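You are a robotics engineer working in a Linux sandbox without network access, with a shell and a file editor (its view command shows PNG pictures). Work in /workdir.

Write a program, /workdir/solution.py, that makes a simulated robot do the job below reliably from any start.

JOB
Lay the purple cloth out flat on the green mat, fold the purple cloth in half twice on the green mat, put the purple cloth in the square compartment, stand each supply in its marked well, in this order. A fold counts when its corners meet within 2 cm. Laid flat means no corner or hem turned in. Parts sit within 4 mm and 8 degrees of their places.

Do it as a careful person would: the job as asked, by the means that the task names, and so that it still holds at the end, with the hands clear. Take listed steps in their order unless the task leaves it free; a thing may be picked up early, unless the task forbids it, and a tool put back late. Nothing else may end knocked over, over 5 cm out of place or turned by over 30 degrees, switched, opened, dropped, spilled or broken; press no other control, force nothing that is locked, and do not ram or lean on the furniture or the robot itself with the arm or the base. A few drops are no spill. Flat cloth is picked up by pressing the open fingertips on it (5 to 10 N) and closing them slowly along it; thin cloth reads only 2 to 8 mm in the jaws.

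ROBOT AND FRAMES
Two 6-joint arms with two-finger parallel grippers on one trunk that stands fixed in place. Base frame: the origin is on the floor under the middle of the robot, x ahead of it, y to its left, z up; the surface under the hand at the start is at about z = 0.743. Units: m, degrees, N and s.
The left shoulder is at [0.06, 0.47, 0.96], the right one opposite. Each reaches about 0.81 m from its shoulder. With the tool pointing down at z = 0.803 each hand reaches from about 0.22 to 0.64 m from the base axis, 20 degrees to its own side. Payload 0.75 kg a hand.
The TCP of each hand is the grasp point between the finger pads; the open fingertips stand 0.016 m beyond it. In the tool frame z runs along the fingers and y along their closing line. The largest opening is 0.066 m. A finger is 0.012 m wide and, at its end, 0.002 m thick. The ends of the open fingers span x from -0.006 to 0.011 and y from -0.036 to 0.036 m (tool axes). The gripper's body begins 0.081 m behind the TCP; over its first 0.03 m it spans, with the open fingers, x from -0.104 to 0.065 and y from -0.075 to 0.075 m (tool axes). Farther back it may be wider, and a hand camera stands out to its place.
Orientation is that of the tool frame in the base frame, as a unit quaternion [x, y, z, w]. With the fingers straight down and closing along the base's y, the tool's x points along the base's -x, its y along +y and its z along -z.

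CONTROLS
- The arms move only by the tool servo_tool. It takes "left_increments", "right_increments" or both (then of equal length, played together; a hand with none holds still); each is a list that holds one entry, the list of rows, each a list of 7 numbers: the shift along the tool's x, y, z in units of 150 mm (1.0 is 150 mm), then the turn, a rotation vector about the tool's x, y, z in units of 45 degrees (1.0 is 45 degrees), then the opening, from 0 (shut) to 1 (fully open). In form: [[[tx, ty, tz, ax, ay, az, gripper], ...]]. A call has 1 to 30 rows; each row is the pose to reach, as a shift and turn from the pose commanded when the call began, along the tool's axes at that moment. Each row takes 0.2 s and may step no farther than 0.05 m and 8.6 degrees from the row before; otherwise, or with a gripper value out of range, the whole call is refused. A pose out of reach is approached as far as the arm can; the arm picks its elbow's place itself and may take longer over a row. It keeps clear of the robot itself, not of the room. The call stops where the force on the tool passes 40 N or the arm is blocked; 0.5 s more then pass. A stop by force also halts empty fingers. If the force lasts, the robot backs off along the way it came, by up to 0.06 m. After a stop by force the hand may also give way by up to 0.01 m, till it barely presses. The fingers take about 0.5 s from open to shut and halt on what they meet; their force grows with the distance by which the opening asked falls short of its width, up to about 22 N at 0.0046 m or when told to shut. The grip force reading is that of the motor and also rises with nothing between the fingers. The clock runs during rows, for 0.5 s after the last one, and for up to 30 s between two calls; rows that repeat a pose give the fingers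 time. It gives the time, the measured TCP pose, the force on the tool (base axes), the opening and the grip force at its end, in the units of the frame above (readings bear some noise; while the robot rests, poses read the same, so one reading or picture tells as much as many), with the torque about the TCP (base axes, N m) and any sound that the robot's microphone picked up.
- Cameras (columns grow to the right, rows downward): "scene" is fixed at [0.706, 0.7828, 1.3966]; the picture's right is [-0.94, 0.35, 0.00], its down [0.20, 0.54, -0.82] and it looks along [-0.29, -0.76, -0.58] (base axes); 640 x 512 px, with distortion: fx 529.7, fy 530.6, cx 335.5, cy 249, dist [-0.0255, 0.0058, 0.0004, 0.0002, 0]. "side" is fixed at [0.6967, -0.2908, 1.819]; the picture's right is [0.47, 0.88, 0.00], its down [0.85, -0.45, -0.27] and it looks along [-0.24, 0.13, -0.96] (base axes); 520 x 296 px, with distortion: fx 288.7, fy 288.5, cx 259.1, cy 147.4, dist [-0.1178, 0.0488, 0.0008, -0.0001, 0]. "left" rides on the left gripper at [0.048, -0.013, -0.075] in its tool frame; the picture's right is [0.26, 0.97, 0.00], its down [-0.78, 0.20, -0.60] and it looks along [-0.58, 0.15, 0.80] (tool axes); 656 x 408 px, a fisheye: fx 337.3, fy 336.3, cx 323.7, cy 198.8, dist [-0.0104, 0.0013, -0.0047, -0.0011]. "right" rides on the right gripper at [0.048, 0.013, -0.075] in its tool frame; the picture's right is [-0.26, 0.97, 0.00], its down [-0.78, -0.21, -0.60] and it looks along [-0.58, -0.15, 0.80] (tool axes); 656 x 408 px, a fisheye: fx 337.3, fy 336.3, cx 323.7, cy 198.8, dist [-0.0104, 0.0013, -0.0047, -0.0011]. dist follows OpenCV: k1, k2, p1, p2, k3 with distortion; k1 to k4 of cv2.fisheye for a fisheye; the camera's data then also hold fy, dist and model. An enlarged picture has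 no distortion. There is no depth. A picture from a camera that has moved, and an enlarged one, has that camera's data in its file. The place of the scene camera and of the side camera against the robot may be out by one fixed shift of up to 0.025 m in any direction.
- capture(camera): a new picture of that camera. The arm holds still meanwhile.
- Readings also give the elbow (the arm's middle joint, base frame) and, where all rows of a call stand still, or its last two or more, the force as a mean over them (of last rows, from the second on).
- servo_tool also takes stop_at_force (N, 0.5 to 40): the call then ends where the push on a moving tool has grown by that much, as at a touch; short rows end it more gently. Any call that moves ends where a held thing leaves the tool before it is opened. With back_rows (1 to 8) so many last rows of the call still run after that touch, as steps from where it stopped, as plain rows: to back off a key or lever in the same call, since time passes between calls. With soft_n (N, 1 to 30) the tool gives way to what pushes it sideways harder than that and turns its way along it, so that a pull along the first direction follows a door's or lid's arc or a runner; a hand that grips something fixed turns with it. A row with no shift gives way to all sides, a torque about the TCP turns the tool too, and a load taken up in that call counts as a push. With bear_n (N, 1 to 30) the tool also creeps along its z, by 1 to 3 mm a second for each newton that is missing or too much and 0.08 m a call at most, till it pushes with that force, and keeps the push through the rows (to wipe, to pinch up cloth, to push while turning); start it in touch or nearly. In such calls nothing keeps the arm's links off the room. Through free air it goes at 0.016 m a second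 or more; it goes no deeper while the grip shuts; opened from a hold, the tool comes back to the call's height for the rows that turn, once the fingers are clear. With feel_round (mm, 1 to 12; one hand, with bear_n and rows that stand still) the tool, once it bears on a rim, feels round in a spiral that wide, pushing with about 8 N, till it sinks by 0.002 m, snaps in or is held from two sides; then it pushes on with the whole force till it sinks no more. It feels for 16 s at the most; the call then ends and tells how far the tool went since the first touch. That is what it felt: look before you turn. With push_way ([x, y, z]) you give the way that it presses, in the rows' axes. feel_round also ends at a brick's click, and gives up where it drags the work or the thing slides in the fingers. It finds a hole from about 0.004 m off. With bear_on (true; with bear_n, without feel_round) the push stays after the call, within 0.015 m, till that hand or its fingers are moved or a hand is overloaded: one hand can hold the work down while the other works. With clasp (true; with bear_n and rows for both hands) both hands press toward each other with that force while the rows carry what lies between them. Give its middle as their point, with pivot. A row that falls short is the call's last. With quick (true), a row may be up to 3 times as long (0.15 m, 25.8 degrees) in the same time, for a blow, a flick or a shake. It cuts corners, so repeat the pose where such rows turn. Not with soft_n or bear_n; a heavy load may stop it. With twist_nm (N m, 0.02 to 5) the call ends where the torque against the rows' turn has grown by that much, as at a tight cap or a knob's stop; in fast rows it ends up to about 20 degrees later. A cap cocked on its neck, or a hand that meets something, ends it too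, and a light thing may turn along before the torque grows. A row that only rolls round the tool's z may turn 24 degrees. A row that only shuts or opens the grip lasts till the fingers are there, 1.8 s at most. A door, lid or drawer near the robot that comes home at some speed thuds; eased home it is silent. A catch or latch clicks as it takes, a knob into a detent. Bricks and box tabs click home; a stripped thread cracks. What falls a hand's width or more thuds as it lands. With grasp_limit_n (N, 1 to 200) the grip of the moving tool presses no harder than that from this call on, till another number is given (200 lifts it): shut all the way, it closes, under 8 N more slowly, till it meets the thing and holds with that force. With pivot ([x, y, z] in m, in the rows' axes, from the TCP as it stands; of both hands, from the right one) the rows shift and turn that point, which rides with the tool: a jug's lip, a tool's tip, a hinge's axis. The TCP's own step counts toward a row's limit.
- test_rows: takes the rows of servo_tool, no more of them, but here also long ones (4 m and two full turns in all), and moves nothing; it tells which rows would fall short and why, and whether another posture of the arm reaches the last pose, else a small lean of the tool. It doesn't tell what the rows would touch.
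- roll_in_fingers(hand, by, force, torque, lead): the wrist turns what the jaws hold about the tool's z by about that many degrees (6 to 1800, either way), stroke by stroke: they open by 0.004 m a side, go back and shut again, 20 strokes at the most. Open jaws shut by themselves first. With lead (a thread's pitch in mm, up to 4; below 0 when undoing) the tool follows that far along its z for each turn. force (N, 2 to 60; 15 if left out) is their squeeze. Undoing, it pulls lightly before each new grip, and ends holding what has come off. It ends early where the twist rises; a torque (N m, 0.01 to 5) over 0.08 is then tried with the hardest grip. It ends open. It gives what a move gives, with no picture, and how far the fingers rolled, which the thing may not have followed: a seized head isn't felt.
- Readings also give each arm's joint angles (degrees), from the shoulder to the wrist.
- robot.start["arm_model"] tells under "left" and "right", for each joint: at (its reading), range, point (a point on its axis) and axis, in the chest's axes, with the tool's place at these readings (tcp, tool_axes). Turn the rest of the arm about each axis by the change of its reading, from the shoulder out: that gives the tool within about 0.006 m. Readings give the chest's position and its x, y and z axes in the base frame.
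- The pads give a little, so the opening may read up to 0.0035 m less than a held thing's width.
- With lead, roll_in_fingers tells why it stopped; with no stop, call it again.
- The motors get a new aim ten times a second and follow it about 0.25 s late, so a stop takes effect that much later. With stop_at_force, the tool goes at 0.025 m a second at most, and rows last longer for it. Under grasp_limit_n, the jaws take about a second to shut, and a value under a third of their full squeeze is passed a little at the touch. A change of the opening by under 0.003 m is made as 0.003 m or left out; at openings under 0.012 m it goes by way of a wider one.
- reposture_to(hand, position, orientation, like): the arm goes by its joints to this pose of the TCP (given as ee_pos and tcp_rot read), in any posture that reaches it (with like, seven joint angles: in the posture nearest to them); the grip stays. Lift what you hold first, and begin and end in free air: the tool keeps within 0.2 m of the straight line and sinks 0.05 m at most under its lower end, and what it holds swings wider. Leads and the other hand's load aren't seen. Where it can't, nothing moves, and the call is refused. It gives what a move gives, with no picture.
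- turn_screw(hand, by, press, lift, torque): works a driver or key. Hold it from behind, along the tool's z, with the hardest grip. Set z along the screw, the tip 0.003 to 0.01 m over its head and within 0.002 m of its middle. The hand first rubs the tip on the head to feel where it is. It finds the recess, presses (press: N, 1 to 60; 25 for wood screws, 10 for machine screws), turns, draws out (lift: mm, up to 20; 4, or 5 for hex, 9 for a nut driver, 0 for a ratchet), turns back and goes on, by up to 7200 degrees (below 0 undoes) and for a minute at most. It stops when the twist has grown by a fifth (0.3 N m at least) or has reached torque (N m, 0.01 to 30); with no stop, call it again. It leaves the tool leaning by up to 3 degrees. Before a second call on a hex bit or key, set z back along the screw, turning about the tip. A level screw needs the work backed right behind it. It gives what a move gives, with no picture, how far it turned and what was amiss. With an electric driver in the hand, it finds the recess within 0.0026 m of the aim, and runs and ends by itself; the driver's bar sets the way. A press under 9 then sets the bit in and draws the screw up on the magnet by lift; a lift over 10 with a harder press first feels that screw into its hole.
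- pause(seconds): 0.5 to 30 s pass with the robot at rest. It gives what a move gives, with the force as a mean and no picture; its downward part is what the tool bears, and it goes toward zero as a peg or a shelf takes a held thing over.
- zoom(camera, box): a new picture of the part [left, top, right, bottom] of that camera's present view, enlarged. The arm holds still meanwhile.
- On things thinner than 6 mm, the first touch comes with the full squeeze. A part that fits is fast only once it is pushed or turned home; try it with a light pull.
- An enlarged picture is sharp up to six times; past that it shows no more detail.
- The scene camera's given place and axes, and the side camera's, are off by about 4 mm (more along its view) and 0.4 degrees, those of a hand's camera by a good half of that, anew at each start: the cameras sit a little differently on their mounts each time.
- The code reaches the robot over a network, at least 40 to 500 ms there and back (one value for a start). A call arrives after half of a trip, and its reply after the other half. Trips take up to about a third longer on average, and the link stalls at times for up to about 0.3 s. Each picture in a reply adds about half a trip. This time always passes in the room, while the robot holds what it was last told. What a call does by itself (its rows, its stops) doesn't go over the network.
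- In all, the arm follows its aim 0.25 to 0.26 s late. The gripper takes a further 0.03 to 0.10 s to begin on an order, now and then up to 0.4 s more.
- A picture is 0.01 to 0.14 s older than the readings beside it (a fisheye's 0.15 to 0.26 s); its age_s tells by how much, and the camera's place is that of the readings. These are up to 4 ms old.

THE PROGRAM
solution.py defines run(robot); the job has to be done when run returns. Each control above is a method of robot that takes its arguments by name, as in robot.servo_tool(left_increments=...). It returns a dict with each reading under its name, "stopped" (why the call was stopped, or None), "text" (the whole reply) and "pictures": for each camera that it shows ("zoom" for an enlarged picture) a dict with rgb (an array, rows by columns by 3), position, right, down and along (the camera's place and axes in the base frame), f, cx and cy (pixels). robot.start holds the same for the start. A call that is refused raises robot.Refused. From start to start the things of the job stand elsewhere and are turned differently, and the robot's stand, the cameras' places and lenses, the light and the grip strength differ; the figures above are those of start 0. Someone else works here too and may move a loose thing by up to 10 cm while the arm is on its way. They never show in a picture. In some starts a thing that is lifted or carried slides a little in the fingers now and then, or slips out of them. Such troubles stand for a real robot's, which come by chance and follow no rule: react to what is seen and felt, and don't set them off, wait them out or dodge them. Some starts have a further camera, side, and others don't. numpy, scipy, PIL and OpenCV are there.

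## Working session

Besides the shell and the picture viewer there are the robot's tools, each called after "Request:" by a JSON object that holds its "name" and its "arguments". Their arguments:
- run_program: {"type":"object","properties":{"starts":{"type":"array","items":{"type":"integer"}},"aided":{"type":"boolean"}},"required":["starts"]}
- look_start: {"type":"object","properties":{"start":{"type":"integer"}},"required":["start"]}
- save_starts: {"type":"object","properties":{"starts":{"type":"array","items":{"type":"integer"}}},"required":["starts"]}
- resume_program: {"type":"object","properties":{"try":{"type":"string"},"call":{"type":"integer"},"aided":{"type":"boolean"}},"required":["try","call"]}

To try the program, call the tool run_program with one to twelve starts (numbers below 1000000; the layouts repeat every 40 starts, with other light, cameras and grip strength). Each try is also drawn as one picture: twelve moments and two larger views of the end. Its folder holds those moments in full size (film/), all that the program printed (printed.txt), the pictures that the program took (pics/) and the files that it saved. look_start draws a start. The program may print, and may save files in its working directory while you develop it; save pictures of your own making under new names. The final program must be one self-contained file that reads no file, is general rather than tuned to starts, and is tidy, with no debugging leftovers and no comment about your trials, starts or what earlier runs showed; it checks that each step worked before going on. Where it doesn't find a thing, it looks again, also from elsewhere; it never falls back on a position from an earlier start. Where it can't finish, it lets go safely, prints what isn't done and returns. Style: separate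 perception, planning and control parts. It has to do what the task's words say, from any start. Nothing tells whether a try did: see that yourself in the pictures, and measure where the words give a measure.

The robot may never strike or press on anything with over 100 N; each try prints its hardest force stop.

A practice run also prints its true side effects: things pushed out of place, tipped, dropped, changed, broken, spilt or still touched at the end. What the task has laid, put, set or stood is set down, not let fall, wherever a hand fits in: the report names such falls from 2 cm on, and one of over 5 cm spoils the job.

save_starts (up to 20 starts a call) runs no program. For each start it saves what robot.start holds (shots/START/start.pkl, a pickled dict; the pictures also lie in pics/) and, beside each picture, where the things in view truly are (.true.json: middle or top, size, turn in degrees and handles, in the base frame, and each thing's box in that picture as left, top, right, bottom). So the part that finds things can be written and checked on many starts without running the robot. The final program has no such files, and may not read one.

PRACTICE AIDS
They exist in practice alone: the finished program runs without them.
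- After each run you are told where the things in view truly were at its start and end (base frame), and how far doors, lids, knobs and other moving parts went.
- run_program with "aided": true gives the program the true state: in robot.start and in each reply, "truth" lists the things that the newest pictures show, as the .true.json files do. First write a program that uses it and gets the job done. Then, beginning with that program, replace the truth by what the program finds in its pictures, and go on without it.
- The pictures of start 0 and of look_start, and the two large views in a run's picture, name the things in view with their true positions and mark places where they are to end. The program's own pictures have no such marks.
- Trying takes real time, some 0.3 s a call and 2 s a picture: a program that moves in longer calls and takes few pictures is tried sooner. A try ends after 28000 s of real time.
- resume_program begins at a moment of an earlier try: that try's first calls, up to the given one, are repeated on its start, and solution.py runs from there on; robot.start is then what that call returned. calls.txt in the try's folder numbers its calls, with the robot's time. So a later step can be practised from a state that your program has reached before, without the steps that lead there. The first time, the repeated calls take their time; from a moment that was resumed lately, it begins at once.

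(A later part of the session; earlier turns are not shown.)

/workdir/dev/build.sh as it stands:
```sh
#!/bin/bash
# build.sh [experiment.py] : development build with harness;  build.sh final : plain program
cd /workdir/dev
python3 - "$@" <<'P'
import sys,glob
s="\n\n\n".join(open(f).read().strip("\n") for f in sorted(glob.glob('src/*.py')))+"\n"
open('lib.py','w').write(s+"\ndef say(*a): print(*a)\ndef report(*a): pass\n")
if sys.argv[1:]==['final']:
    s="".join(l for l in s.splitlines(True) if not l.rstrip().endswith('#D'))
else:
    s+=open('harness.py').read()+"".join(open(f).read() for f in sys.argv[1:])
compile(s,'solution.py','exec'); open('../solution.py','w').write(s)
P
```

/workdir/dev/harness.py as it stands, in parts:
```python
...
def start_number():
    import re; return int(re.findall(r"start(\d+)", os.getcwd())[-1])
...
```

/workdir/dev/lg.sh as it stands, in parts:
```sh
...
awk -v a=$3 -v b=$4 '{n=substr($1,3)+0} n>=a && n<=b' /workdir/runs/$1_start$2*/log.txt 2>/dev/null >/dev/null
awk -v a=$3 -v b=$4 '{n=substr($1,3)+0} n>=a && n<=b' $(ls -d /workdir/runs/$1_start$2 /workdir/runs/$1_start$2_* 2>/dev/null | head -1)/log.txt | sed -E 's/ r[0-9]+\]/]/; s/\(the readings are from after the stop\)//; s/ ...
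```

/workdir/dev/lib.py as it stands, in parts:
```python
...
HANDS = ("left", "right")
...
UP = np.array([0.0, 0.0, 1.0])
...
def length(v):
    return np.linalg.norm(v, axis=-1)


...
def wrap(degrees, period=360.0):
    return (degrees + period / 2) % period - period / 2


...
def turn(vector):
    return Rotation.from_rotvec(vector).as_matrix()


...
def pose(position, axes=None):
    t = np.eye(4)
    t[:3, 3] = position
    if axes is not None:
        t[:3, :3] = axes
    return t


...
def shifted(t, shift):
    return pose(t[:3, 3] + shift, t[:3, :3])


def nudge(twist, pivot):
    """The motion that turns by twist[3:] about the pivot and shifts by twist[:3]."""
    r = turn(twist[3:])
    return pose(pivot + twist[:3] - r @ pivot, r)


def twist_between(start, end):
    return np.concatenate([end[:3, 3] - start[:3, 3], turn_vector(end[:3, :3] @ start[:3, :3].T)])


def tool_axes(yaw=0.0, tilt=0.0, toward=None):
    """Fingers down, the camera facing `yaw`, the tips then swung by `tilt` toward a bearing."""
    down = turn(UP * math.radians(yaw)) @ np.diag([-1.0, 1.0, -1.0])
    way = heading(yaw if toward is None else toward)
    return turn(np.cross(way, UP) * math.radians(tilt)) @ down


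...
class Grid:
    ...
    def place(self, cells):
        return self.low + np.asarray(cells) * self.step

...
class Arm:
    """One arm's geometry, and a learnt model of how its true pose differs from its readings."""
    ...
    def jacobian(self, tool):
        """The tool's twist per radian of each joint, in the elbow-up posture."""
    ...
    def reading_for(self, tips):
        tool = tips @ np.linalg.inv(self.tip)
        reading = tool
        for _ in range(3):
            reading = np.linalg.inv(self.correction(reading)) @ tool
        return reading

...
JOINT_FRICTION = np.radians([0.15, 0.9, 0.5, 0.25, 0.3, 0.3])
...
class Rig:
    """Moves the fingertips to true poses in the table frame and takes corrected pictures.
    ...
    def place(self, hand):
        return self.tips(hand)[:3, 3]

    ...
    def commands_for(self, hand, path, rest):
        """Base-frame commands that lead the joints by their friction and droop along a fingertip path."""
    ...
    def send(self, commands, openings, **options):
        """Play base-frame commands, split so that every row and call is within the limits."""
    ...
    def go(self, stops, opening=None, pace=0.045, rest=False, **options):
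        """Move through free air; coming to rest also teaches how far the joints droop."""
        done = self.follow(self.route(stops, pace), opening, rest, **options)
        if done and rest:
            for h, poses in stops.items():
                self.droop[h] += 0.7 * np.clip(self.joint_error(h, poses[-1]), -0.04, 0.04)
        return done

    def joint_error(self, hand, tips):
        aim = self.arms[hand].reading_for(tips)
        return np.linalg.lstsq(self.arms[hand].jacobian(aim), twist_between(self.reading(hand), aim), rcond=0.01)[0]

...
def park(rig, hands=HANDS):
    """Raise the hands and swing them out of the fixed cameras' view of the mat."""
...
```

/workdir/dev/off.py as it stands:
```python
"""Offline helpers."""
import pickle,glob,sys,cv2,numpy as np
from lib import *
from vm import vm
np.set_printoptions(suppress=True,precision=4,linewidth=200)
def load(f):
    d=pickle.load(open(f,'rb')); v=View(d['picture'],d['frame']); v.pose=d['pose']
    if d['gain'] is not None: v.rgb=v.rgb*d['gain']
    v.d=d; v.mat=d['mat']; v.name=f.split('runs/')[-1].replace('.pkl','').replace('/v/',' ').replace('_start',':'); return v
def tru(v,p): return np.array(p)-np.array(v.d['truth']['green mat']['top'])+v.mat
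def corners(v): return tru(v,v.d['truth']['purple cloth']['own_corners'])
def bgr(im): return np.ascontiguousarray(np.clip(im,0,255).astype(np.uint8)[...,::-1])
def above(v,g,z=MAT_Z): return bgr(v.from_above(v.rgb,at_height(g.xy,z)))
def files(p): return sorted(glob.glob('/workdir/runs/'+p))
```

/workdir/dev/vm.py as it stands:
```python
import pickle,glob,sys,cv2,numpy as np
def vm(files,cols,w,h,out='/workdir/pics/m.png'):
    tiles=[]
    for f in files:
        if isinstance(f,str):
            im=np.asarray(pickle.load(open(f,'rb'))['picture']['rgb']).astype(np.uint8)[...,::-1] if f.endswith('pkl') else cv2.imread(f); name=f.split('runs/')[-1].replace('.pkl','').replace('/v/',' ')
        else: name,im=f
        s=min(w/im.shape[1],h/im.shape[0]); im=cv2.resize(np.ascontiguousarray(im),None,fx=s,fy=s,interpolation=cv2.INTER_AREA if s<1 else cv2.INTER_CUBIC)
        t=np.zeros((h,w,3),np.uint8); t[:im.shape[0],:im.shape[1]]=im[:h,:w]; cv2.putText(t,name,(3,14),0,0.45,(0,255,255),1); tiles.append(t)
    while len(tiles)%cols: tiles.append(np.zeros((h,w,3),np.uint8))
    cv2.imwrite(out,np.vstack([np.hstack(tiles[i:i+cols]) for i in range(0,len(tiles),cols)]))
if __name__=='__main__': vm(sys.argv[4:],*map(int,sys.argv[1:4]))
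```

View /workdir/pics/m2.png

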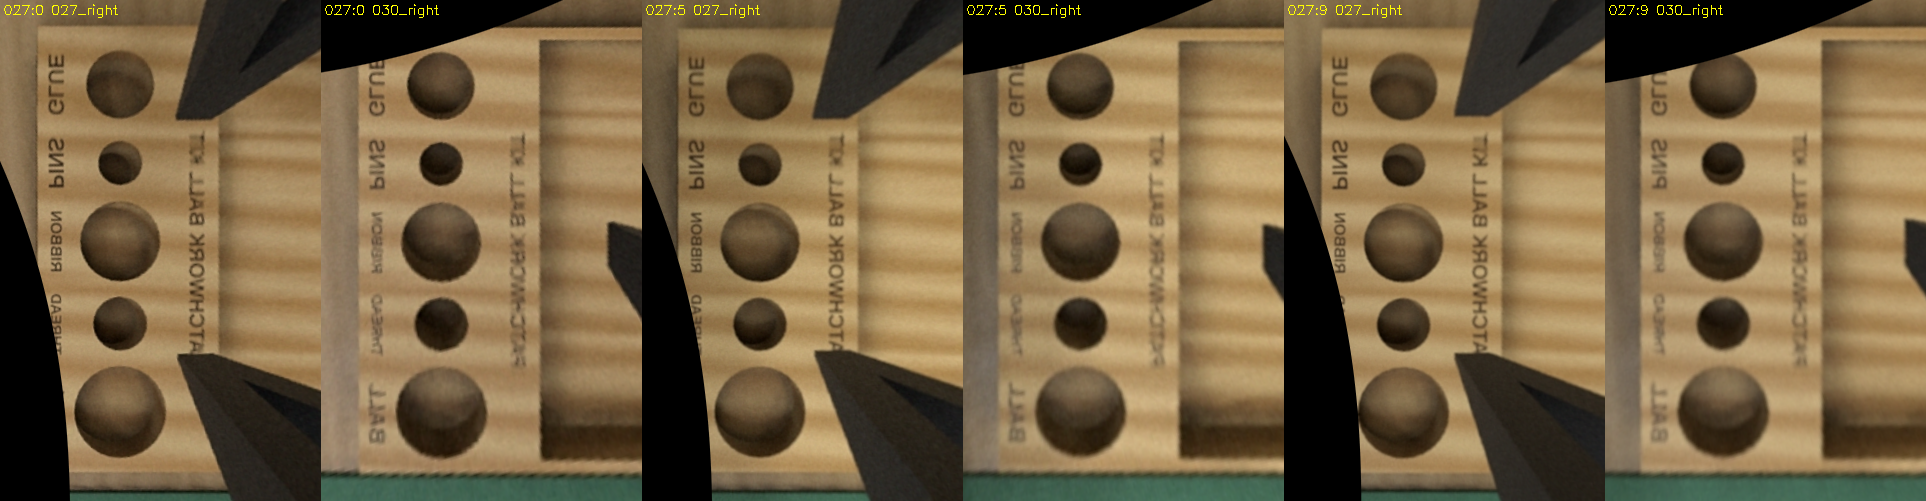

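View /workdir/pics/m.png

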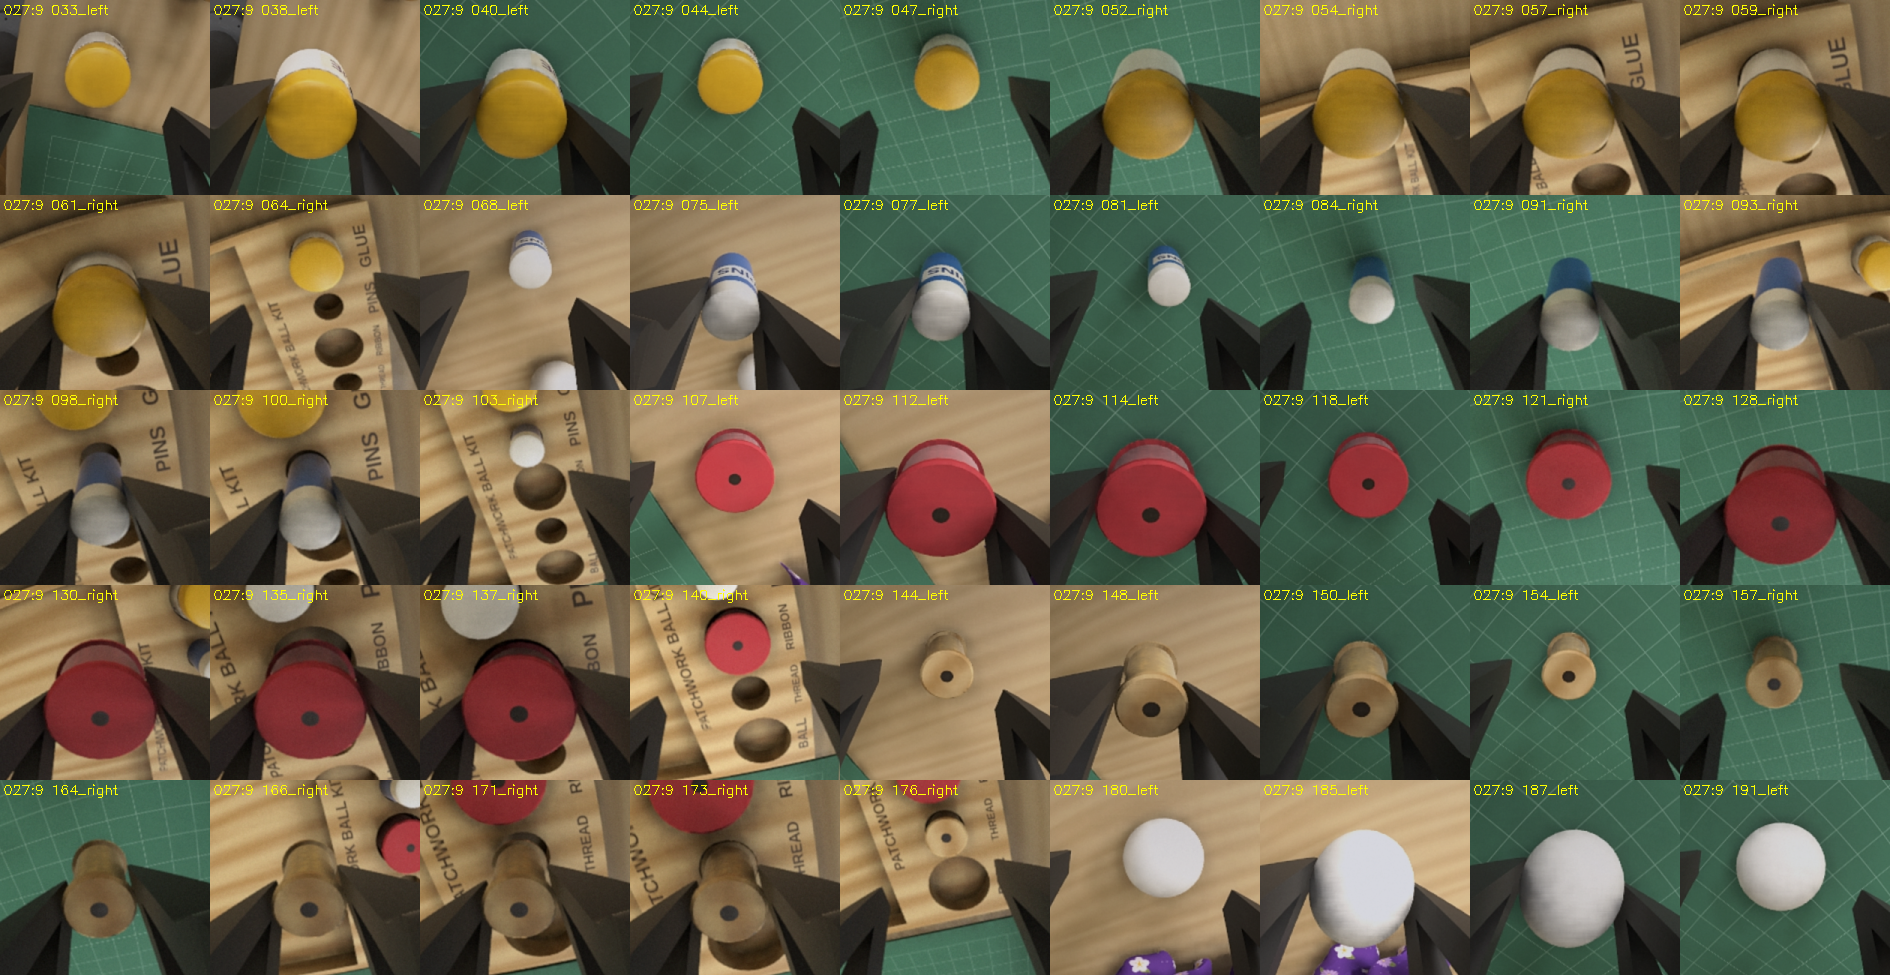

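```bash
cd /workdir/dev; cat > /tmp/fr.py <<'P'
import sys; sys.path.insert(0,'/workdir/dev')
from off import *
def P(r,h): return pose(r[h+'_ee_pos'],Rotation.from_quat(r[h+'_tcp_rot']).as_matrix())
def calls(run):
    E=pickle.load(open(f'/workdir/runs/{run}/log.pkl','rb')); s=E[0][3]
    chest=pose(s['chest position'],np.array(s['chest axes']).T); arms={h:Arm(s['arm_model'][h],chest) for h in HANDS}
    cmd={h:P(s,h) for h in HANDS}; last=s; ok={h:True for h in HANDS}
    for n,name,kw,r in E[1:]:
        if 'left_ee_pos' not in r: continue
        if name=='reposture_to': cmd[kw['hand']]=pose(kw['position'],Rotation.from_quat(kw['orientation']).as_matrix()); ok[kw['hand']]=True
        if name=='servo_tool':
            for h in HANDS:
                if h+'_increments' in kw:
                    rows=[cmd[h]]+[cmd[h]@pose(np.array(q[:3])*.15,turn(np.radians(np.array(q[3:6])*45))) for q in kw[h+'_increments'][0]]
                    cmd[h]=rows[-1]
                    if r['stopped'] or 'out of reach' in r['text'] or 'bear_n' in kw: ok[h]=False
                    if ok[h]: yield n,h,arms[h],rows,P(last,h),P(r,h),r
        last=r
if __name__=='__main__':
  for run in sys.argv[1:]:
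    for n,h,arm,rows,a,b,r in calls(run):
        if h=='right' and b[1,3]<-0.28 and b[2,3]<0.9 and n<140:
            J=arm.jacobian(b); q=lambda t:np.degrees(np.linalg.solve(J,twist_between(b,t)))
            print(n,len(rows),b[:3,3].round(3),'from',q(a)[[0,1,2,4]].round(1),'cmd',[q(t)[[0,1,2,4]].round(2).tolist() for t in rows[-3:]],r[h+'_force'])
P
python3 /tmp/fr.py 027_start0 027_start9 | cut -c1-200
```

```text
25 15 [ 0.401 -0.395  0.852] from [-21.6 -31.3   7.5  24.7] cmd [[0.27, 0.83, -0.71, -0.07], [0.27, 0.83, -0.71, -0.07], [0.12, -0.07, -0.22, 0.24]] [-1.4, 0.5, -0.8]
28 27 [ 0.397 -0.453  0.894] from [ 8.4  5.   2.7 -8.6] cmd [[0.21, -1.56, -0.43, 0.29], [0.21, -1.56, -0.43, 0.29], [0.36, -1.1, -0.23, -0.01]] [2.7, 0.4, -1.9]
54 15 [ 0.455 -0.528  0.848] from [ 67.1 -20.1  35.8 -18.6] cmd [[-0.13, 0.44, -0.84, 0.18], [-0.13, 0.44, -0.84, 0.18], [0.02, -0.47, -0.33, -0.12]] [-4.2, 0.8, -0.9]
56 6 [ 0.4   -0.472  0.811] from [ -9.9   2.4 -14.7  13.2] cmd [[0.02, 0.57, 0.59, -0.45], [0.02, 0.57, 0.59, -0.45], [0.01, -0.32, 0.09, -0.16]] [-0.7, -0.5, 0.2]
57 4 [ 0.399 -0.473  0.81 ] from [ 0.  -0.  -0.2  0.2] cmd [[0.02, -0.35, 0.37, 0.1], [0.02, -0.35, 0.37, 0.1], [0.04, -0.35, 0.01, 0.06]] [1.6, -0.7, 0.8]
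58 4 [ 0.398 -0.473  0.81 ] from [ 0.   0.  -0.1 -0.1] cmd [[0.11, -0.38, -0.12, 0.37], [0.11, -0.38, -0.12, 0.37], [0.06, -0.33, -0.1, 0.1]] [2.0, 0.8, -1.2]
59 4 [ 0.398 -0.473  0.81 ] from [-0.1 -0.1  0.1 -0.2] cmd [[0.05, -0.35, -0.27, 0.16], [0.05, -0.35, -0.27, 0.16], [-0.01, -0.38, -0.05, -0.03]] [-1.0, -0.1, -0.7]
61 5 [ 0.401 -0.473  0.796] from [ 0.  -2.1 -0.1  2.8] cmd [[-0.05, -0.7, 0.18, 1.21], [-0.07, -0.18, 0.26, 0.57], [-0.08, 0.33, 0.34, -0.08]] [1.3, -0.4, 2.1]
63 3 [ 0.4   -0.473  0.796] from [ 0.1 -0.2  0.1 -0.1] cmd [[-0.02, 0.16, 0.4, -0.22], [-0.02, 0.16, 0.4, -0.22], [-0.02, 0.16, 0.4, -0.22]] [-1.3, -0.8, 0.9]
64 3 [ 0.399 -0.474  0.851] from [  0.1   7.    3.3 -10.6] cmd [[0.08, 7.09, 3.79, -10.85], [0.1, 2.16, 0.99, -4.91], [0.09, -1.73, -0.43, 0.48]] [-0.1, 0.3, -3.5]
93 14 [ 0.456 -0.49   0.854] from [ 63.2 -12.3  22.6 -12.3] cmd [[-0.08, 0.42, -0.82, 0.58], [-0.08, 0.42, -0.82, 0.58], [0.07, -0.48, -0.31, 0.27]] [-1.1, 0.9, -1.7]
95 6 [ 0.4   -0.435  0.816] from [-10.8   1.5 -13.1  11.8] cmd [[0.1, 0.35, 0.68, -0.35], [0.1, 0.35, 0.68, -0.35], [0.09, -0.55, 0.18, -0.05]] [0.4, -0.1, -0.7]
96 4 [ 0.398 -0.435  0.814] from [ 0.   0.1 -0.5  0.5] cmd [[0.19, -1.03, 0.32, 0.1], [0.19, -1.03, 0.32, 0.1], [0.14, -0.62, -0.09, 0.33]] [1.8, 0.2, -0.8]
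97 4 [ 0.398 -0.435  0.815] from [-0.1 -0.   0.4 -0.7] cmd [[0.17, -1.03, -0.18, 0.13], [0.17, -1.03, -0.18, 0.13], [0.08, -0.76, 0.13, -0.17]] [1.4, -0.3, -1.7]
98 4 [ 0.398 -0.435  0.815] from [-0.   0.1 -0.2  0.4] cmd [[-0.06, -1.16, 0.37, -0.3], [-0.06, -1.16, 0.37, -0.3], [0.02, -0.82, 0.08, -0.0]] [0.7, -0.1, -1.7]
134 13 [ 0.458 -0.455  0.838] from [58.8 -5.6 11.5 -6.5] cmd [[-0.31, -1.19, -0.81, 0.47], [-0.31, -1.19, -0.81, 0.47], [-0.16, -1.95, -0.3, 0.16]] [1.2, 0.1, -1.8]
136 6 [ 0.401 -0.398  0.804] from [-11.2   1.4 -11.9  11.5] cmd [[0.1, 0.17, 0.24, -0.52], [0.1, 0.17, 0.24, -0.52], [0.1, -0.7, -0.29, -0.22]] [-0.5, -1.7, 0.3]
137 4 [ 0.401 -0.397  0.799] from [-0.1 -0.9  0.1  0.6] cmd [[0.27, 0.06, -0.2, -0.15], [0.27, 0.06, -0.2, -0.15], [0.12, -0.82, -0.2, 0.14]] [1.2, 0.2, -0.3]
138 4 [ 0.399 -0.397  0.8  ] from [-0.3  0.   0.  -0.7] cmd [[0.02, -0.26, -0.0, -0.04], [0.02, -0.26, -0.0, -0.04], [-0.1, -0.66, -0.14, -0.32]] [-0.4, -0.2, 0.6]
139 4 [ 0.401 -0.397  0.799] from [ 0.4  0.  -0.1  0.8] cmd [[-0.01, -0.04, -0.04, -0.08], [-0.01, -0.04, -0.04, -0.08], [0.14, -0.47, -0.19, 0.22]] [-1.0, -1.3, 0.6]
25 16 [ 0.303 -0.395  0.85 ] from [-32.4 -25.9 -13.5  40.6] cmd [[0.46, 0.9, 0.33, -0.08], [0.46, 0.9, 0.33, -0.08], [0.31, 0.0, -0.17, 0.22]] [-0.1, -0.4, -1.8]
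28 27 [ 0.298 -0.453  0.898] from [ 12.7   8.5   2.9 -10.6] cmd [[0.14, -0.74, -0.66, 0.58], [0.14, -0.74, -0.66, 0.58], [0.29, -0.14, -0.42, 0.27]] [-0.6, 0.0, -2.7]
53 15 [ 0.356 -0.529  0.85 ] from [ 93.7 -15.4  23.2  -9.5] cmd [[-0.05, 0.46, -0.71, 0.22], [-0.05, 0.46, -0.71, 0.22], [0.1, -0.45, -0.21, -0.09]] [-2.8, 0.6, -1.0]
55 6 [ 0.3   -0.472  0.812] from [-14.6   0.5 -13.7  14.3] cmd [[0.02, 1.03, 0.37, -0.12], [0.02, 1.03, 0.37, -0.12], [-0.0, 0.14, -0.13, 0.17]] [-1.3, 0.6, -0.3]
56 4 [ 0.299 -0.473  0.81 ] from [ 0.2 -0.5 -0.  -0.1] cmd [[0.05, 0.76, -0.38, 0.57], [0.05, 0.76, -0.38, 0.57], [0.15, 0.04, -0.2, 0.28]] [-0.4, 0.5, -1.0]
92 14 [ 0.361 -0.495  0.861] from [90.  -4.5  8.2 -2.1] cmd [[-0.2, -0.87, -0.56, 0.32], [-0.2, -0.87, -0.56, 0.32], [-0.05, -1.53, -0.06, 0.03]] [4.5, 0.3, -2.0]
94 6 [ 0.298 -0.434  0.82 ] from [-16.7  -0.1 -12.9  13.4] cmd [[-0.05, 0.63, -0.11, -0.32], [-0.05, 0.63, -0.11, -0.32], [-0.07, -0.25, -0.62, -0.02]] [0.1, 0.7, -0.8]
95 4 [ 0.3   -0.434  0.817] from [-0.1 -1.1  0.6  0. ] cmd [[-0.18, 0.39, -0.84, 0.03], [-0.18, 0.39, -0.84, 0.03], [-0.14, -0.5, -0.36, 0.01]] [-1.7, 0.0, -1.0]
96 4 [ 0.298 -0.434  0.816] from [ 0.2 -0.  -0.2 -0.3] cmd [[-0.15, -0.13, -0.25, -0.17], [-0.15, -0.13, -0.25, -0.17], [-0.02, -0.41, -0.46, -0.22]] [-0.4, -0.3, -1.2]
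97 4 [ 0.299 -0.434  0.817] from [0.  0.1 0.  0.2] cmd [[0.19, 0.03, -0.61, -0.51], [0.19, 0.03, -0.61, -0.51], [0.06, -0.24, -0.48, -0.24]] [-2.7, 0.2, 0.6]
129 13 [ 0.361 -0.456  0.846] from [82.2  4.2 -3.9  1.6] cmd [[-0.21, -1.83, 0.18, 0.05], [-0.21, -1.83, 0.18, 0.05], [-0.06, -1.28, -0.27, 0.15]] [0.1, -0.6, -1.4]
131 6 [ 0.299 -0.395  0.804] from [-17.1  -3.3  -9.9  13. ] cmd [[0.25, 0.91, -0.2, -0.58], [0.25, 0.91, -0.2, -0.58], [0.23, 0.03, -0.72, -0.28]] [-1.0, -0.5, 0.5]
132 4 [ 0.3   -0.394  0.799] from [-0.4 -1.4  0.5  0.5] cmd [[0.21, 0.65, -0.99, -0.28], [0.21, 0.65, -0.99, -0.28], [0.06, -0.25, -0.51, 0.01]] [-1.6, 0.0, -1.2]
133 4 [ 0.3   -0.394  0.799] from [ 0.2  0.   0.1 -0.4] cmd [[0.08, 0.28, -0.25, 0.03], [0.08, 0.28, -0.25, 0.03], [0.2, -0.1, -0.36, -0.22]] [-3.2, -1.4, 1.7]
134 4 [ 0.3   -0.393  0.798] from [-0.3 -0.3  0.1  0.1] cmd [[0.11, 0.13, 0.13, -0.48], [0.11, 0.13, 0.13, -0.48], [-0.03, -0.26, -0.16, -0.23]] [-1.0, 0.0, 0.0]
```

```bash
cd /workdir/dev; cat > /tmp/fr2.py <<'P'
import sys; sys.path.insert(0,'/tmp')
from fr import *
E=pickle.load(open('/workdir/runs/027_start9/log.pkl','rb'))
for n,name,kw,r in E:
    if 'left_ee_pos' in r and (26<n<64): print(n,round(r['time'],1),[k[0] for k in kw if 'incr' in k],np.array(r['left_ee_pos'])*1000,r['left_joint angles'][1],np.array(r['right_ee_pos'])*1000,r['right_joint angles'][1])
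P
python3 /tmp/fr2.py
```

```text
28 35.7 ['l', 'r'] [354.4 251.3 959.5] 4.2 [ 297.7 -453.3  898.2] -13.3
31 39.5 ['l', 'r'] [ 352.1  495.6 1016. ] -11.2 [ 352.2 -530.8 1015.7] -10.8
32 43.4 ['l'] [263.4 218.4 818.6] 12.3 [ 352.8 -531.2 1016.6] -10.7
34 45.1 ['l'] [261.5 220.  779.5] 18.3 [ 353.  -531.2 1016.8] -10.7
35 46.4 ['l'] [261.8 219.2 779.7] 18.3 [ 353.1 -531.3 1016.9] -10.7
36 48.6 ['l'] [261.6 219.6 779.8] 18.3 [ 353.2 -531.4 1017.1] -10.7
37 49.7 ['l'] [261.6 219.1 844.4] 8.4 [ 353.3 -531.4 1017.1] -10.7
39 52.8 ['l'] [352.1 -35.4 789.3] 61.7 [ 353.3 -531.3 1016.9] -10.6
41 54.4 ['l'] [354.  -36.9 782.7] 62.6 [ 353.3 -531.3 1016.9] -10.6
42 56.7 ['l'] [353.4 -36.3 780. ] 62.6 [ 353.4 -531.4 1016.9] -10.6
43 58.0 ['l'] [353.6 -36.1 821.9] 60.5 [ 353.4 -531.4 1016.9] -10.6
45 61.9 ['l'] [ 350.5  494.9 1015.6] -11.8 [ 353.4 -531.4 1016.8] -10.6
46 65.8 ['r'] [ 351.3  497.  1017.5] -11.8 [355.4 -28.2 823. ] 44.0
48 67.5 ['r'] [ 351.5  497.1 1017.9] -11.8 [352.6 -26.4 784.5] 47.6
49 68.7 ['r'] [ 351.7  497.  1018.3] -11.8 [352.5 -26.7 783.2] 47.6
50 71.2 ['r'] [ 351.9  497.1 1018.6] -11.8 [352.5 -26.7 783.2] 47.6
51 72.4 ['r'] [ 352.   497.2 1018.7] -11.8 [353.2 -27.3 842.4] 42.7
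53 76.1 ['r'] [ 351.9  497.3 1018.8] -11.8 [ 355.6 -529.4  850.3] 4.3
55 78.0 ['r'] [ 351.8  497.3 1018.9] -11.8 [ 300.3 -471.5  811.7] 1.3
56 79.2 ['r'] [ 351.8  497.4 1018.9] -11.8 [ 298.7 -473.2  809.8] 1.8
58 81.0 ['r'] [ 351.8  497.4 1018.9] -11.8 [ 296.1 -472.4  801.3] 3.7
60 86.8 ['r'] [ 351.8  497.5 1019. ] -11.8 [ 298.2 -472.4  786.5] 7.6
62 88.4 ['r'] [ 351.8  497.5 1019. ] -11.8 [ 298.2 -472.5  786.5] 7.6
63 89.5 ['r'] [ 351.8  497.5 1019. ] -11.8 [ 300.6 -477.5  853.5] -6.3
```

```bash
cd /workdir/dev; for s in 1 4 5 6 9 12; do echo "== $s"; grep -E "hover|RES (down|felt|well)|RES carried.*right|went since" ../runs/027_start$s/log.txt | sed -E 's/^\[[^]]*\] //; s/RES //; s/REPLY servo_tool//; s/the right tool went since the first touch://; s/stopped in row . \(right hand\)://; s/right gap [0-9.]*//; s/(small|blue|red|gold) [a-z]* //' | cut -c1-75 | tr '\n' '|' | sed 's/|carried/\ncarried/g; s/  */ /g; s/, /,/g' | sed "s/{'r': //g; s/}//g"; echo; done
```

```text
== 1
carried pot in hand [1,0,3] tilt 0|hover [-0.9,0.0,5.9] [ 0.9865 2.2061 -1. ]|down False [0.8,0.3,-1.8] [-1.5018 0.2908 1. ]|down pot in hand [1,0,2] tilt 2| [' [0.0075,-0.0034,-0.0167]',' it sank and bears again,or is held from|felt [8.3,-3.5,-18.5]|felt pot in hand [0,0,0] tilt 1|well [8,-87,5] 0
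carried tube in hand [-1,1,3] tilt 2|hover [-0.2,0.6,6.2] [-1.7902 -1.611 -0.9 ]|down False [3.5,0.4,-3.4] [ 0.0067 -1.1 4. ]|down tube in hand [-2,1,3] tilt 1| [' [-0.0056,0.006,-0.0061]']|felt [-1.7,6.5,-9.5]|felt tube in hand [0,0,-4] tilt 7|well [17,-58,10] 90
carried roll in hand [-1,0,-6] tilt 0|hover [1.1,0.3,6.2] [ 3.1975 0.4196 -0.2 ]|down False [1.3,-0.5,-4.1] [ 1.403 -0.4914 -0.2 ]|down roll in hand [-1,0,-6] tilt 5|well [2,-8,7] 25
carried bobbin in hand [-1,0,-1] tilt 0|hover [0.4,0.0,6.2] [-0.5902 -1.6037 -2.5 ]|down False [1.8,1.5,-3.8] [-1.4945 -0.9092 -0.8 ]|down bobbin in hand [0,0,-2] tilt 1| [' [0.0024,-0.0019,-0.0059]']|felt [6.4,0.3,-9.9]|felt bobbin in hand [-1,0,-8] tilt 2|well [0,36,4] 0
carried ball in hand [-2,0,-10] tilt 26|hover [0.2,0.4,6.1] [-0.1969 -0.5012 -0.1 ]|down True [2.8,2.1,-6.9] [ 1.1061 -0.9932 2.1 ]|down ball in hand [-2,0,-10] tilt 26|well [2,76,6] 49|
== 4
carried pot in hand [-1,2,5] tilt 0|hover [0.2,0.3,6.5] [-1. 0. 0.2]|down True [2.0,-0.1,-8.8] [ 1.1 -0.3 2.3]|down pot in hand [-1,2,5] tilt 1|well [-1,-82,5] 0
carried tube in hand [-2,3,7] tilt 2|hover [-0.5,0.0,6.2] [-0.5 -0.6 -1.6]|down False [2.0,0.1,0.9] [ 2.1 -0.2 5.1]|down tube in hand [-2,2,7] tilt 2| [' [0.0004,0.0011,-0.0203]',' it sank and bears again,or is held from |felt [2.4,1.2,-19.8]|felt tube in hand [0,2,2] tilt 3|well [0,-43,8] 0
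carried roll in hand [-1,2,-3] tilt 0|hover [-0.3,-0.4,6.3] [1.1 0.2 0.6]|down True [0.6,0.7,-8.0] [2.1 0.3 3.9]|down roll in hand [0,2,-2] tilt 1|well [-1,-3,-1] 0
carried bobbin in hand [-3,1,-1] tilt 1|hover [1.1,0.3,5.8] [0.3 0.9 0.2]|down False [1.9,0.5,-4.6] [-0.3 0. 0.9]|down bobbin in hand [-2,2,-3] tilt 2|well [-2,30,12] 34
carried ball in hand [0,1,-7] tilt 6|hover [-0.2,-0.2,5.9] [-0.5 0.3 0.2]|down True [0.2,-0.3,-8.9] [0.3 0.1 1.7]|down ball in hand [0,1,-6] tilt 6|well [1,81,6] 0|
== 5
carried pot in hand [0,0,3] tilt 0|hover [1.2,-0.3,6.6] [-0.4 0.7 1.2]|down False [-4.0,0.7,-4.9] [ 3.1 1.4 -6.2]|down pot in hand [1,0,1] tilt 3|well [-2,-82,5] 0
carried tube in hand [0,0,3] tilt 1|hover [0.8,0.6,6.8] [ 0.4 -0.8 -0.2]|down False [-2.1,-0.8,-6.1] [-1.1 0.8 -2.9]|down tube in hand [-1,0,0] tilt 1|well [-2,-43,8] 0
carried roll in hand [0,0,-3] tilt 0|hover [-0.2,-0.0,5.9] [-1.7 -0.2 -2.4]|down False [0.6,0.7,-2.2] [-0.2 0.3 -2.2]|down roll in hand [0,1,-4] tilt 4| [' [0.0007,-0.0049,-0.0044]']|felt [2.5,-3.9,-6.9]|felt roll in hand [-1,0,-8] tilt 7|well [-1,-9,7] 26
carried bobbin in hand [-1,0,0] tilt 0|hover [0.6,0.4,6.5] [0. 0.5 0.2]|down False [-0.2,-0.0,-4.0] [-0.4 -1.2 -0.8]|down bobbin in hand [-1,0,-2] tilt 1| [' [-0.0001,-0.0013,-0.0054]',' it sank and bears again,or is held fro|felt [1.7,-0.4,-9.6]|felt bobbin in hand [0,0,-7] tilt 8|well [-1,27,12] 30
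carried ball in hand [-1,0,-10] tilt 30|hover [-0.3,0.0,5.6] [-0.2 -0.7 -0.5]|down True [3.1,1.8,-7.1] [ 0.1 -0.6 2.7]|down ball in hand [-1,0,-10] tilt 29|well [2,75,5] 52|
== 6
carried pot in hand [-1,1,4] tilt 0|hover [0.2,0.1,6.3] [ 1.6 0.4 -1.8]|down False [0.3,-1.2,-1.6] [-0.2 -4.1 1.9]|down pot in hand [-1,1,3] tilt 5| [' [0.0004,0.0012,-0.0134]',' it sank and bears again,or is held from |felt [0.3,0.2,-15.2]|felt pot in hand [-1,0,4] tilt 2|well [-1,-80,5] 0
carried tube in hand [-1,1,4] tilt 1|hover [0.8,0.1,6.1] [0.4 0.1 2.3]|down False [-0.0,0.6,-2.6] [ 2.1 -0.4 -0.6]|down tube in hand [-1,1,3] tilt 2| [' [0.0001,-0.001,-0.017]',' it sank and bears again,or is held from t|felt [0.6,-0.3,-19.7]|felt tube in hand [-1,1,2] tilt 1|well [-1,-42,8] 0
carried roll in hand [-1,1,-3] tilt 0|hover [0.2,0.3,6.2] [-2. -0.5 0.9]|down True [1.5,-0.1,-7.9] [-0.3 1.2 3.6]|down roll in hand [0,0,-3] tilt 0|well [0,-3,-1] 0
carried bobbin in hand [0,1,2] tilt 0|hover [-0.2,0.4,6.8] [-1.3 -0.2 0.2]|down True [1.5,0.6,-8.5] [-0.3 2.5 3. ]|down bobbin in hand [1,1,2] tilt 0|well [0,38,4] 0
carried ball in hand [0,1,-10] tilt 5|hover [-1.2,1.0,5.1] [ 0.2 0. -1.7]|down True [2.2,1.5,-6.8] [0.6 0.4 2.8]|down ball in hand [-1,0,-10] tilt 5|well [3,83,6] 2|
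== 9
carried pot in hand [1,0,4] tilt 0|hover [0.1,-0.0,5.9] [-0.4 0.5 -1. ]|down False [-2.8,0.6,-2.6] [-0.4 0.4 -2.1]|down pot in hand [1,0,2] tilt 3| [' [-0.0001,-0.0003,-0.0144]',' it sank and bears again,or is held fro|felt [-0.9,0.3,-17.4]|felt pot in hand [0,0,2] tilt 0|well [-1,-82,5] 0
carried tube in hand [-1,0,4] tilt 0|hover [-0.0,0.1,6.8] [-2.7 0.2 0.6]|down False [-0.9,-0.5,-4.2] [ 1.3 -0.7 -2.6]|down tube in hand [0,0,2] tilt 1|well [-1,-43,8] 0
carried roll in hand [-1,0,-5] tilt 0|hover [1.3,0.8,6.3] [-1. 0. 0.]|down False [-1.3,-1.2,-4.8] [ 2.7 -1.1 -3.1]|down roll in hand [-1,0,-5] tilt 7|well [-1,-3,-1] 0
carried bobbin in hand [0,1,0] tilt 0|hover [0.7,-0.1,6.3] [-2.2 -1.3 -0.8]|down False [-1.2,-0.5,-4.9] [ 0.6 0.7 -1.8]|down bobbin in hand [1,0,-2] tilt 1|well [-2,37,4] 0
carried ball in hand [-2,-1,-12] tilt 8|hover [-1.5,-0.7,5.7] [-1.2 0.4 0.2]|down True [0.1,0.3,-8.4] [-1.5 -0.6 1.8]|down ball in hand [-2,0,-12] tilt 8|well [2,82,6] 4|
== 12
carried pot in hand [0,-1,5] tilt 1|hover [-0.3,1.3,5.9] [ 1.6 -0.8 -0.2]|down False [-1.0,0.4,-1.7] [ 0.5 -0.6 -0.8]|down pot in hand [0,-1,3] tilt 3| [' [-0.0009,-0.0001,-0.0157]',' it sank and bears again,or is held fro|felt [-1.5,0.3,-17.7]|felt pot in hand [0,0,1] tilt 0|well [-1,-82,5] 0
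carried tube in hand [1,-1,6] tilt 2|hover [0.3,-0.1,6.8] [-0.2 0. 0.3]|down True [1.3,-0.0,-8.1] [0.7 0.4 2.1]|down tube in hand [0,0,6] tilt 3|well [-1,-43,8] 0
carried roll in hand [-1,-1,-5] tilt 1|hover [1.4,0.4,6.3] [ 0.7 -0.2 -0.5]|down False [1.0,0.2,-3.6] [-0.3 0. 2.9]|down roll in hand [-1,0,-6] tilt 3| [' [-0.0022,-0.002,-0.0079]',' it sank and bears again,or is held from|felt [-1.3,-1.9,-11.8]|felt roll in hand [0,0,-6] tilt 3|well [0,-5,-1] 0
carried bobbin in hand [1,0,1] tilt 0|hover [0.8,0.4,6.0] [ 0.8 -1. -0.4]|down False [1.2,1.3,-0.6] [1.8 1.6 1.2]|down bobbin in hand [2,0,0] tilt 2| [' [-0.0023,0.0031,-0.0127]',' it sank and bears again,or is held from|felt [-1.6,4.0,-13.7]|felt bobbin in hand [4,-1,-12] tilt 13|well [-5,27,18] 52
carried ball in hand [0,-1,-9] tilt 1|hover [0.0,0.8,6.5] [-2.2 -1. 0.2]|down True [1.2,0.0,-8.8] [ 0.4 -0.1 2.1]|down ball in hand [0,-1,-8] tilt 1|well [-8,83,16] 36|
```

```bash
cd /workdir/dev; cat > /tmp/fr3.py <<'P'
import sys; sys.path.insert(0,'/tmp')
from fr import *
from scipy.optimize import least_squares
def ik(arm,t):
    w=t[:3,3]-arm.hand*t[:3,2]; out=w-arm.shoulder; span=min(length(out),arm.upper+arm.fore-1e-5); q0=math.atan2(out[1],out[0])
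    rise=math.acos((span**2+arm.upper**2-arm.fore**2)/(2*span*arm.upper)); el=math.atan2(out[2],length(out[:2]))+rise
    bend=math.pi-math.acos((arm.upper**2+arm.fore**2-span**2)/(2*arm.upper*arm.fore))
    R=turn(UP*q0)@turn([0,bend-el,0]); M=R.T@t[:3,:3]@np.array([[0,0,-1],[0,1,0],[1,0,0]])
    a=Rotation.from_matrix(M).as_euler('XYX')
    r=length(out[:2]); rt=length((t[:3,3]-0.1*t[:3,2]-arm.shoulder)[:2]); re=arm.upper*math.cos(el)
    return np.degrees([q0,-el,bend,*a]),np.array([0,0.6*rt+0.4*re,rt-re,0,rt-r,0])
def data(run,hand):
    D=[]
    for n,h,arm,rows,a,b,r in calls(run):
        if h!=hand or b[2,3]<0.79 or len(rows)<2 or length(r[h+'_force'])>6: continue
        if h=='right' and b[1,3]<-0.28 and b[2,3]<0.81 and len(rows)==5: continue
        qa,_=ik(arm,a); qb,g=ik(arm,b); c=np.array([ik(arm,t)[0] for t in rows]); c=wrap(c-qb); qa=wrap(qa-qb)
        if len(c)>7: qa=c[-7]; c=c[-7:]
        k=len(c)-1; t=np.arange(-1.2,0.5-0.1,0.02); C=np.array([np.interp(t,np.arange(-k,1)*0.2,c[:,j]) for j in range(6)]).T
        D.append((qa,C,t>=-k*0.2,g,k,n))
    return [np.array(x) for x in zip(*D)]
def sim(p,D,j):
    qa,C,on,g=D[:4]; q=qa[:,j].copy(); F=np.abs(p[0]+p[1]*(g[:,j]-g[:,j].mean())); d=p[2]+p[3]*(g[:,j]-g[:,j].mean())
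    for i in range(C.shape[1]):
        e=C[:,i,j]+d-q; c=np.clip(e,-F,F); q=q+on[:,i]*(0.02*c*p[4]+(e-c)*(1-np.exp(-0.02/abs(p[5]))))
    return q
if __name__=='__main__':
  DD={(s,h):data(f'027_start{s}',h) for s in (0,1,4,5,6,9,12) for h in HANDS}
  for j in range(5):
    print('joint',j)
    for k,D in DD.items():
        if k[1]=='left' and k[0]>1: continue
        r=least_squares(lambda p:np.append(sim(p,D,j),[p[1]*.01,p[3]*.01]),[0.5,0,0,0,0.5,0.05],loss='soft_l1',f_scale=0.05); print(k,len(D[0]),r.x.round(2),'rms',np.sqrt(np.mean(r.fun**2)).round(3),'med',np.median(abs(r.fun)).round(3))
P
python3 /tmp/fr3.py
```

```text
joint 0
(0, 'left') 21 [0.09 0.   0.07 0.   0.07 0.  ] rms 0.139 med 0.048
(0, 'right') 50 [ 0.09 -0.   -0.05  0.    0.72 -0.09] rms 0.232 med 0.072
(1, 'left') 33 [-0.    0.   -0.05 -0.    0.65  0.  ] rms 0.163 med 0.088
(1, 'right') 44 [-0.2  -0.   -0.04  0.    0.88  0.07] rms 0.258 med 0.057
(4, 'right') 51 [ 0.17 -0.   -0.05  0.    0.48  0.01] rms 0.248 med 0.071
(5, 'right') 47 [ 0.15  0.   -0.03  0.    0.49 -0.01] rms 0.2 med 0.063
(6, 'right') 51 [ 0.26  0.   -0.02 -0.    0.24  0.  ] rms 0.28 med 0.097
(9, 'right') 47 [ 0.01  0.   -0.01 -0.    0.23  0.  ] rms 0.23 med 0.069
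(12, 'right') 52 [-0.06  0.   -0.02  0.    0.69  0.1 ] rms 0.287 med 0.083
joint 1
(0, 'left') 21 [0.16 1.19 0.68 2.56 0.57 0.3 ] rms 0.369 med 0.183
(0, 'right') 50 [1.1  2.54 0.91 3.22 0.05 0.11] rms 0.354 med 0.174
(1, 'left') 33 [ 0.85 -0.13  0.19  5.39 -1.15  0.09] rms 0.364 med 0.262
(1, 'right') 44 [0.97 2.27 0.85 3.94 0.42 0.11] rms 0.393 med 0.091
(4, 'right') 51 [ 1.07  3.13  0.58  2.29 -0.   -0.07] rms 0.46 med 0.264
(5, 'right') 47 [0.98 1.66 0.77 3.18 0.1  0.08] rms 0.381 med 0.135
(6, 'right') 51 [0.97 5.01 0.61 3.29 1.17 0.18] rms 0.399 med 0.176
(9, 'right') 47 [0.79 2.56 0.6  3.88 0.08 0.15] rms 0.413 med 0.165
(12, 'right') 52 [0.85 0.86 0.71 3.43 0.42 0.15] rms 0.366 med 0.104
joint 2
(0, 'left') 21 [ 0.28 -0.49  0.17 -2.12 -3.53  0.06] rms 0.264 med 0.126
(0, 'right') 50 [0.6  1.17 0.15 0.12 0.26 0.  ] rms 0.293 med 0.13
(1, 'left') 33 [0.56 0.06 0.06 0.05 0.58 0.01] rms 0.206 med 0.145
(1, 'right') 44 [ 0.49 -1.18  0.37  0.37  0.19  0.14] rms 0.218 med 0.07
(4, 'right') 51 [0.64 0.21 0.22 2.67 0.04 0.  ] rms 0.317 med 0.105
(5, 'right') 47 [ 0.54  1.51  0.27  1.08  0.47 -0.  ] rms 0.195 med 0.067
(6, 'right') 51 [ 0.56 -0.71  0.17  0.32  0.15 -0.02] rms 0.293 med 0.085
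(9, 'right') 47 [ 0.53  0.06  0.31 -0.07  0.3   0.05] rms 0.295 med 0.152
(12, 'right') 52 [0.46 0.86 0.34 1.57 0.17 0.07] rms 0.252 med 0.108
joint 3
(0, 'left') 21 [ 0.63  0.   -0.11 -0.    0.67  0.  ] rms 0.254 med 0.204
(0, 'right') 50 [ 0.9   0.    0.74 -0.    0.1   0.25] rms 0.507 med 0.153
(1, 'left') 33 [ 1.16  0.    0.53  0.    0.18 -0.03] rms 0.564 med 0.207
(1, 'right') 44 [ 1.28 -0.    1.08 -0.   -0.01 -0.  ] rms 0.592 med 0.173
(4, 'right') 51 [ 0.87 -0.    0.92  0.   -0.25  0.14] rms 0.547 med 0.106
(5, 'right') 47 [0.3  0.   0.06 0.   1.03 0.94] rms 0.605 med 0.144
(6, 'right') 51 [ 0.17 -0.    0.    0.    3.63  7.46] rms 0.516 med 0.156
(9, 'right') 47 [ 0.   -0.   -0.01  0.    0.24  1.19] rms 0.617 med 0.128
(12, 'right') 52 [ 0.85  0.    1.2   0.   -1.77  0.23] rms 0.528 med 0.137
joint 4
(0, 'left') 21 [0.46 0.   0.04 0.01 0.52 0.07] rms 0.271 med 0.142
(0, 'right') 50 [0.4  0.2  0.01 0.6  1.46 0.08] rms 0.223 med 0.132
(1, 'left') 33 [ 0.22 -4.32  0.1   2.09  0.79  0.12] rms 0.197 med 0.103
(1, 'right') 44 [ 0.3  -0.19 -0.12 -0.14  0.32  0.1 ] rms 0.253 med 0.144
(4, 'right') 51 [ 0.48 -6.72 -0.03  4.4   0.57 -0.  ] rms 0.229 med 0.127
(5, 'right') 47 [ 0.26  3.3  -0.17 -0.89  0.63  0.12] rms 0.17 med 0.081
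(6, 'right') 51 [ 0.69  2.35  0.03 -2.26  1.7  -0.01] rms 0.216 med 0.104
(9, 'right') 47 [ 0.53  0.93 -0.05 -2.25  0.98  0.  ] rms 0.226 med 0.168
(12, 'right') 52 [ 0.25  1.38 -0.14 -4.32 -0.26  0.1 ] rms 0.203 med 0.113
```

```bash
cd /workdir/dev; mv e19.py old/; cat > e20.py <<'P'
DEADLINE = 900
def experiment(robot):
    n = start_number(); rng = np.random.default_rng(n); rig = Rig(robot); park(rig)
    base = {"left": pose([0.48, 0.2, 0.87], tool_axes(-30)), "right": pose([{0: 0.40, 4: 0.35, 9: 0.30, 5: 0.25}[n], -0.40, 0.79], tool_axes(90))}
    for _ in range(3): rig.go({h: [t] for h, t in base.items()}, opening=0.03, rest=True)
    out = []
    for amp in (0, 1.0, 1.5, 2.0, 2.7, -1):
        for k in range(10):
            goal = {h: shifted(t, rng.uniform(-0.002, 0.002, 3)) for h, t in base.items()}; cmds = {}
            for h, t in goal.items():
                arm = rig.arms[h]; aim = arm.reading_for(t); J = arm.jacobian(aim); F = JOINT_FRICTION * [1, length((aim[:3, 3] - arm.shoulder)[:2]) / 0.36, 1, 1, 1, 1]
                if amp == 0: cmds[h] = rig.commands_for(h, [t], True); continue
                wave = np.array([1, -1, 1, -1, 1, -1, 0]) * (amp if amp > 0 else np.linspace(2.4, 0.8, 7)) * (-1) ** k
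                cmds[h] = [nudge(J @ (w * F * [1, 1, -1, 1, 1, 1] + rig.droop[h]), aim[:3, 3]) @ aim for w in wave]
            rig.send(cmds, {h: [0.03] for h in HANDS})
            out.append((amp, k, {h: (np.degrees(rig.joint_error(h, t)), (rig.place(h) - t[:3, 3]) * 1000) for h, t in goal.items()}))
    pickle.dump(out, open("out.pkl", "wb"))
P
./build.sh e20.py && python3 dry.py 5 8
```

```text
[#64 121s r0] END
```

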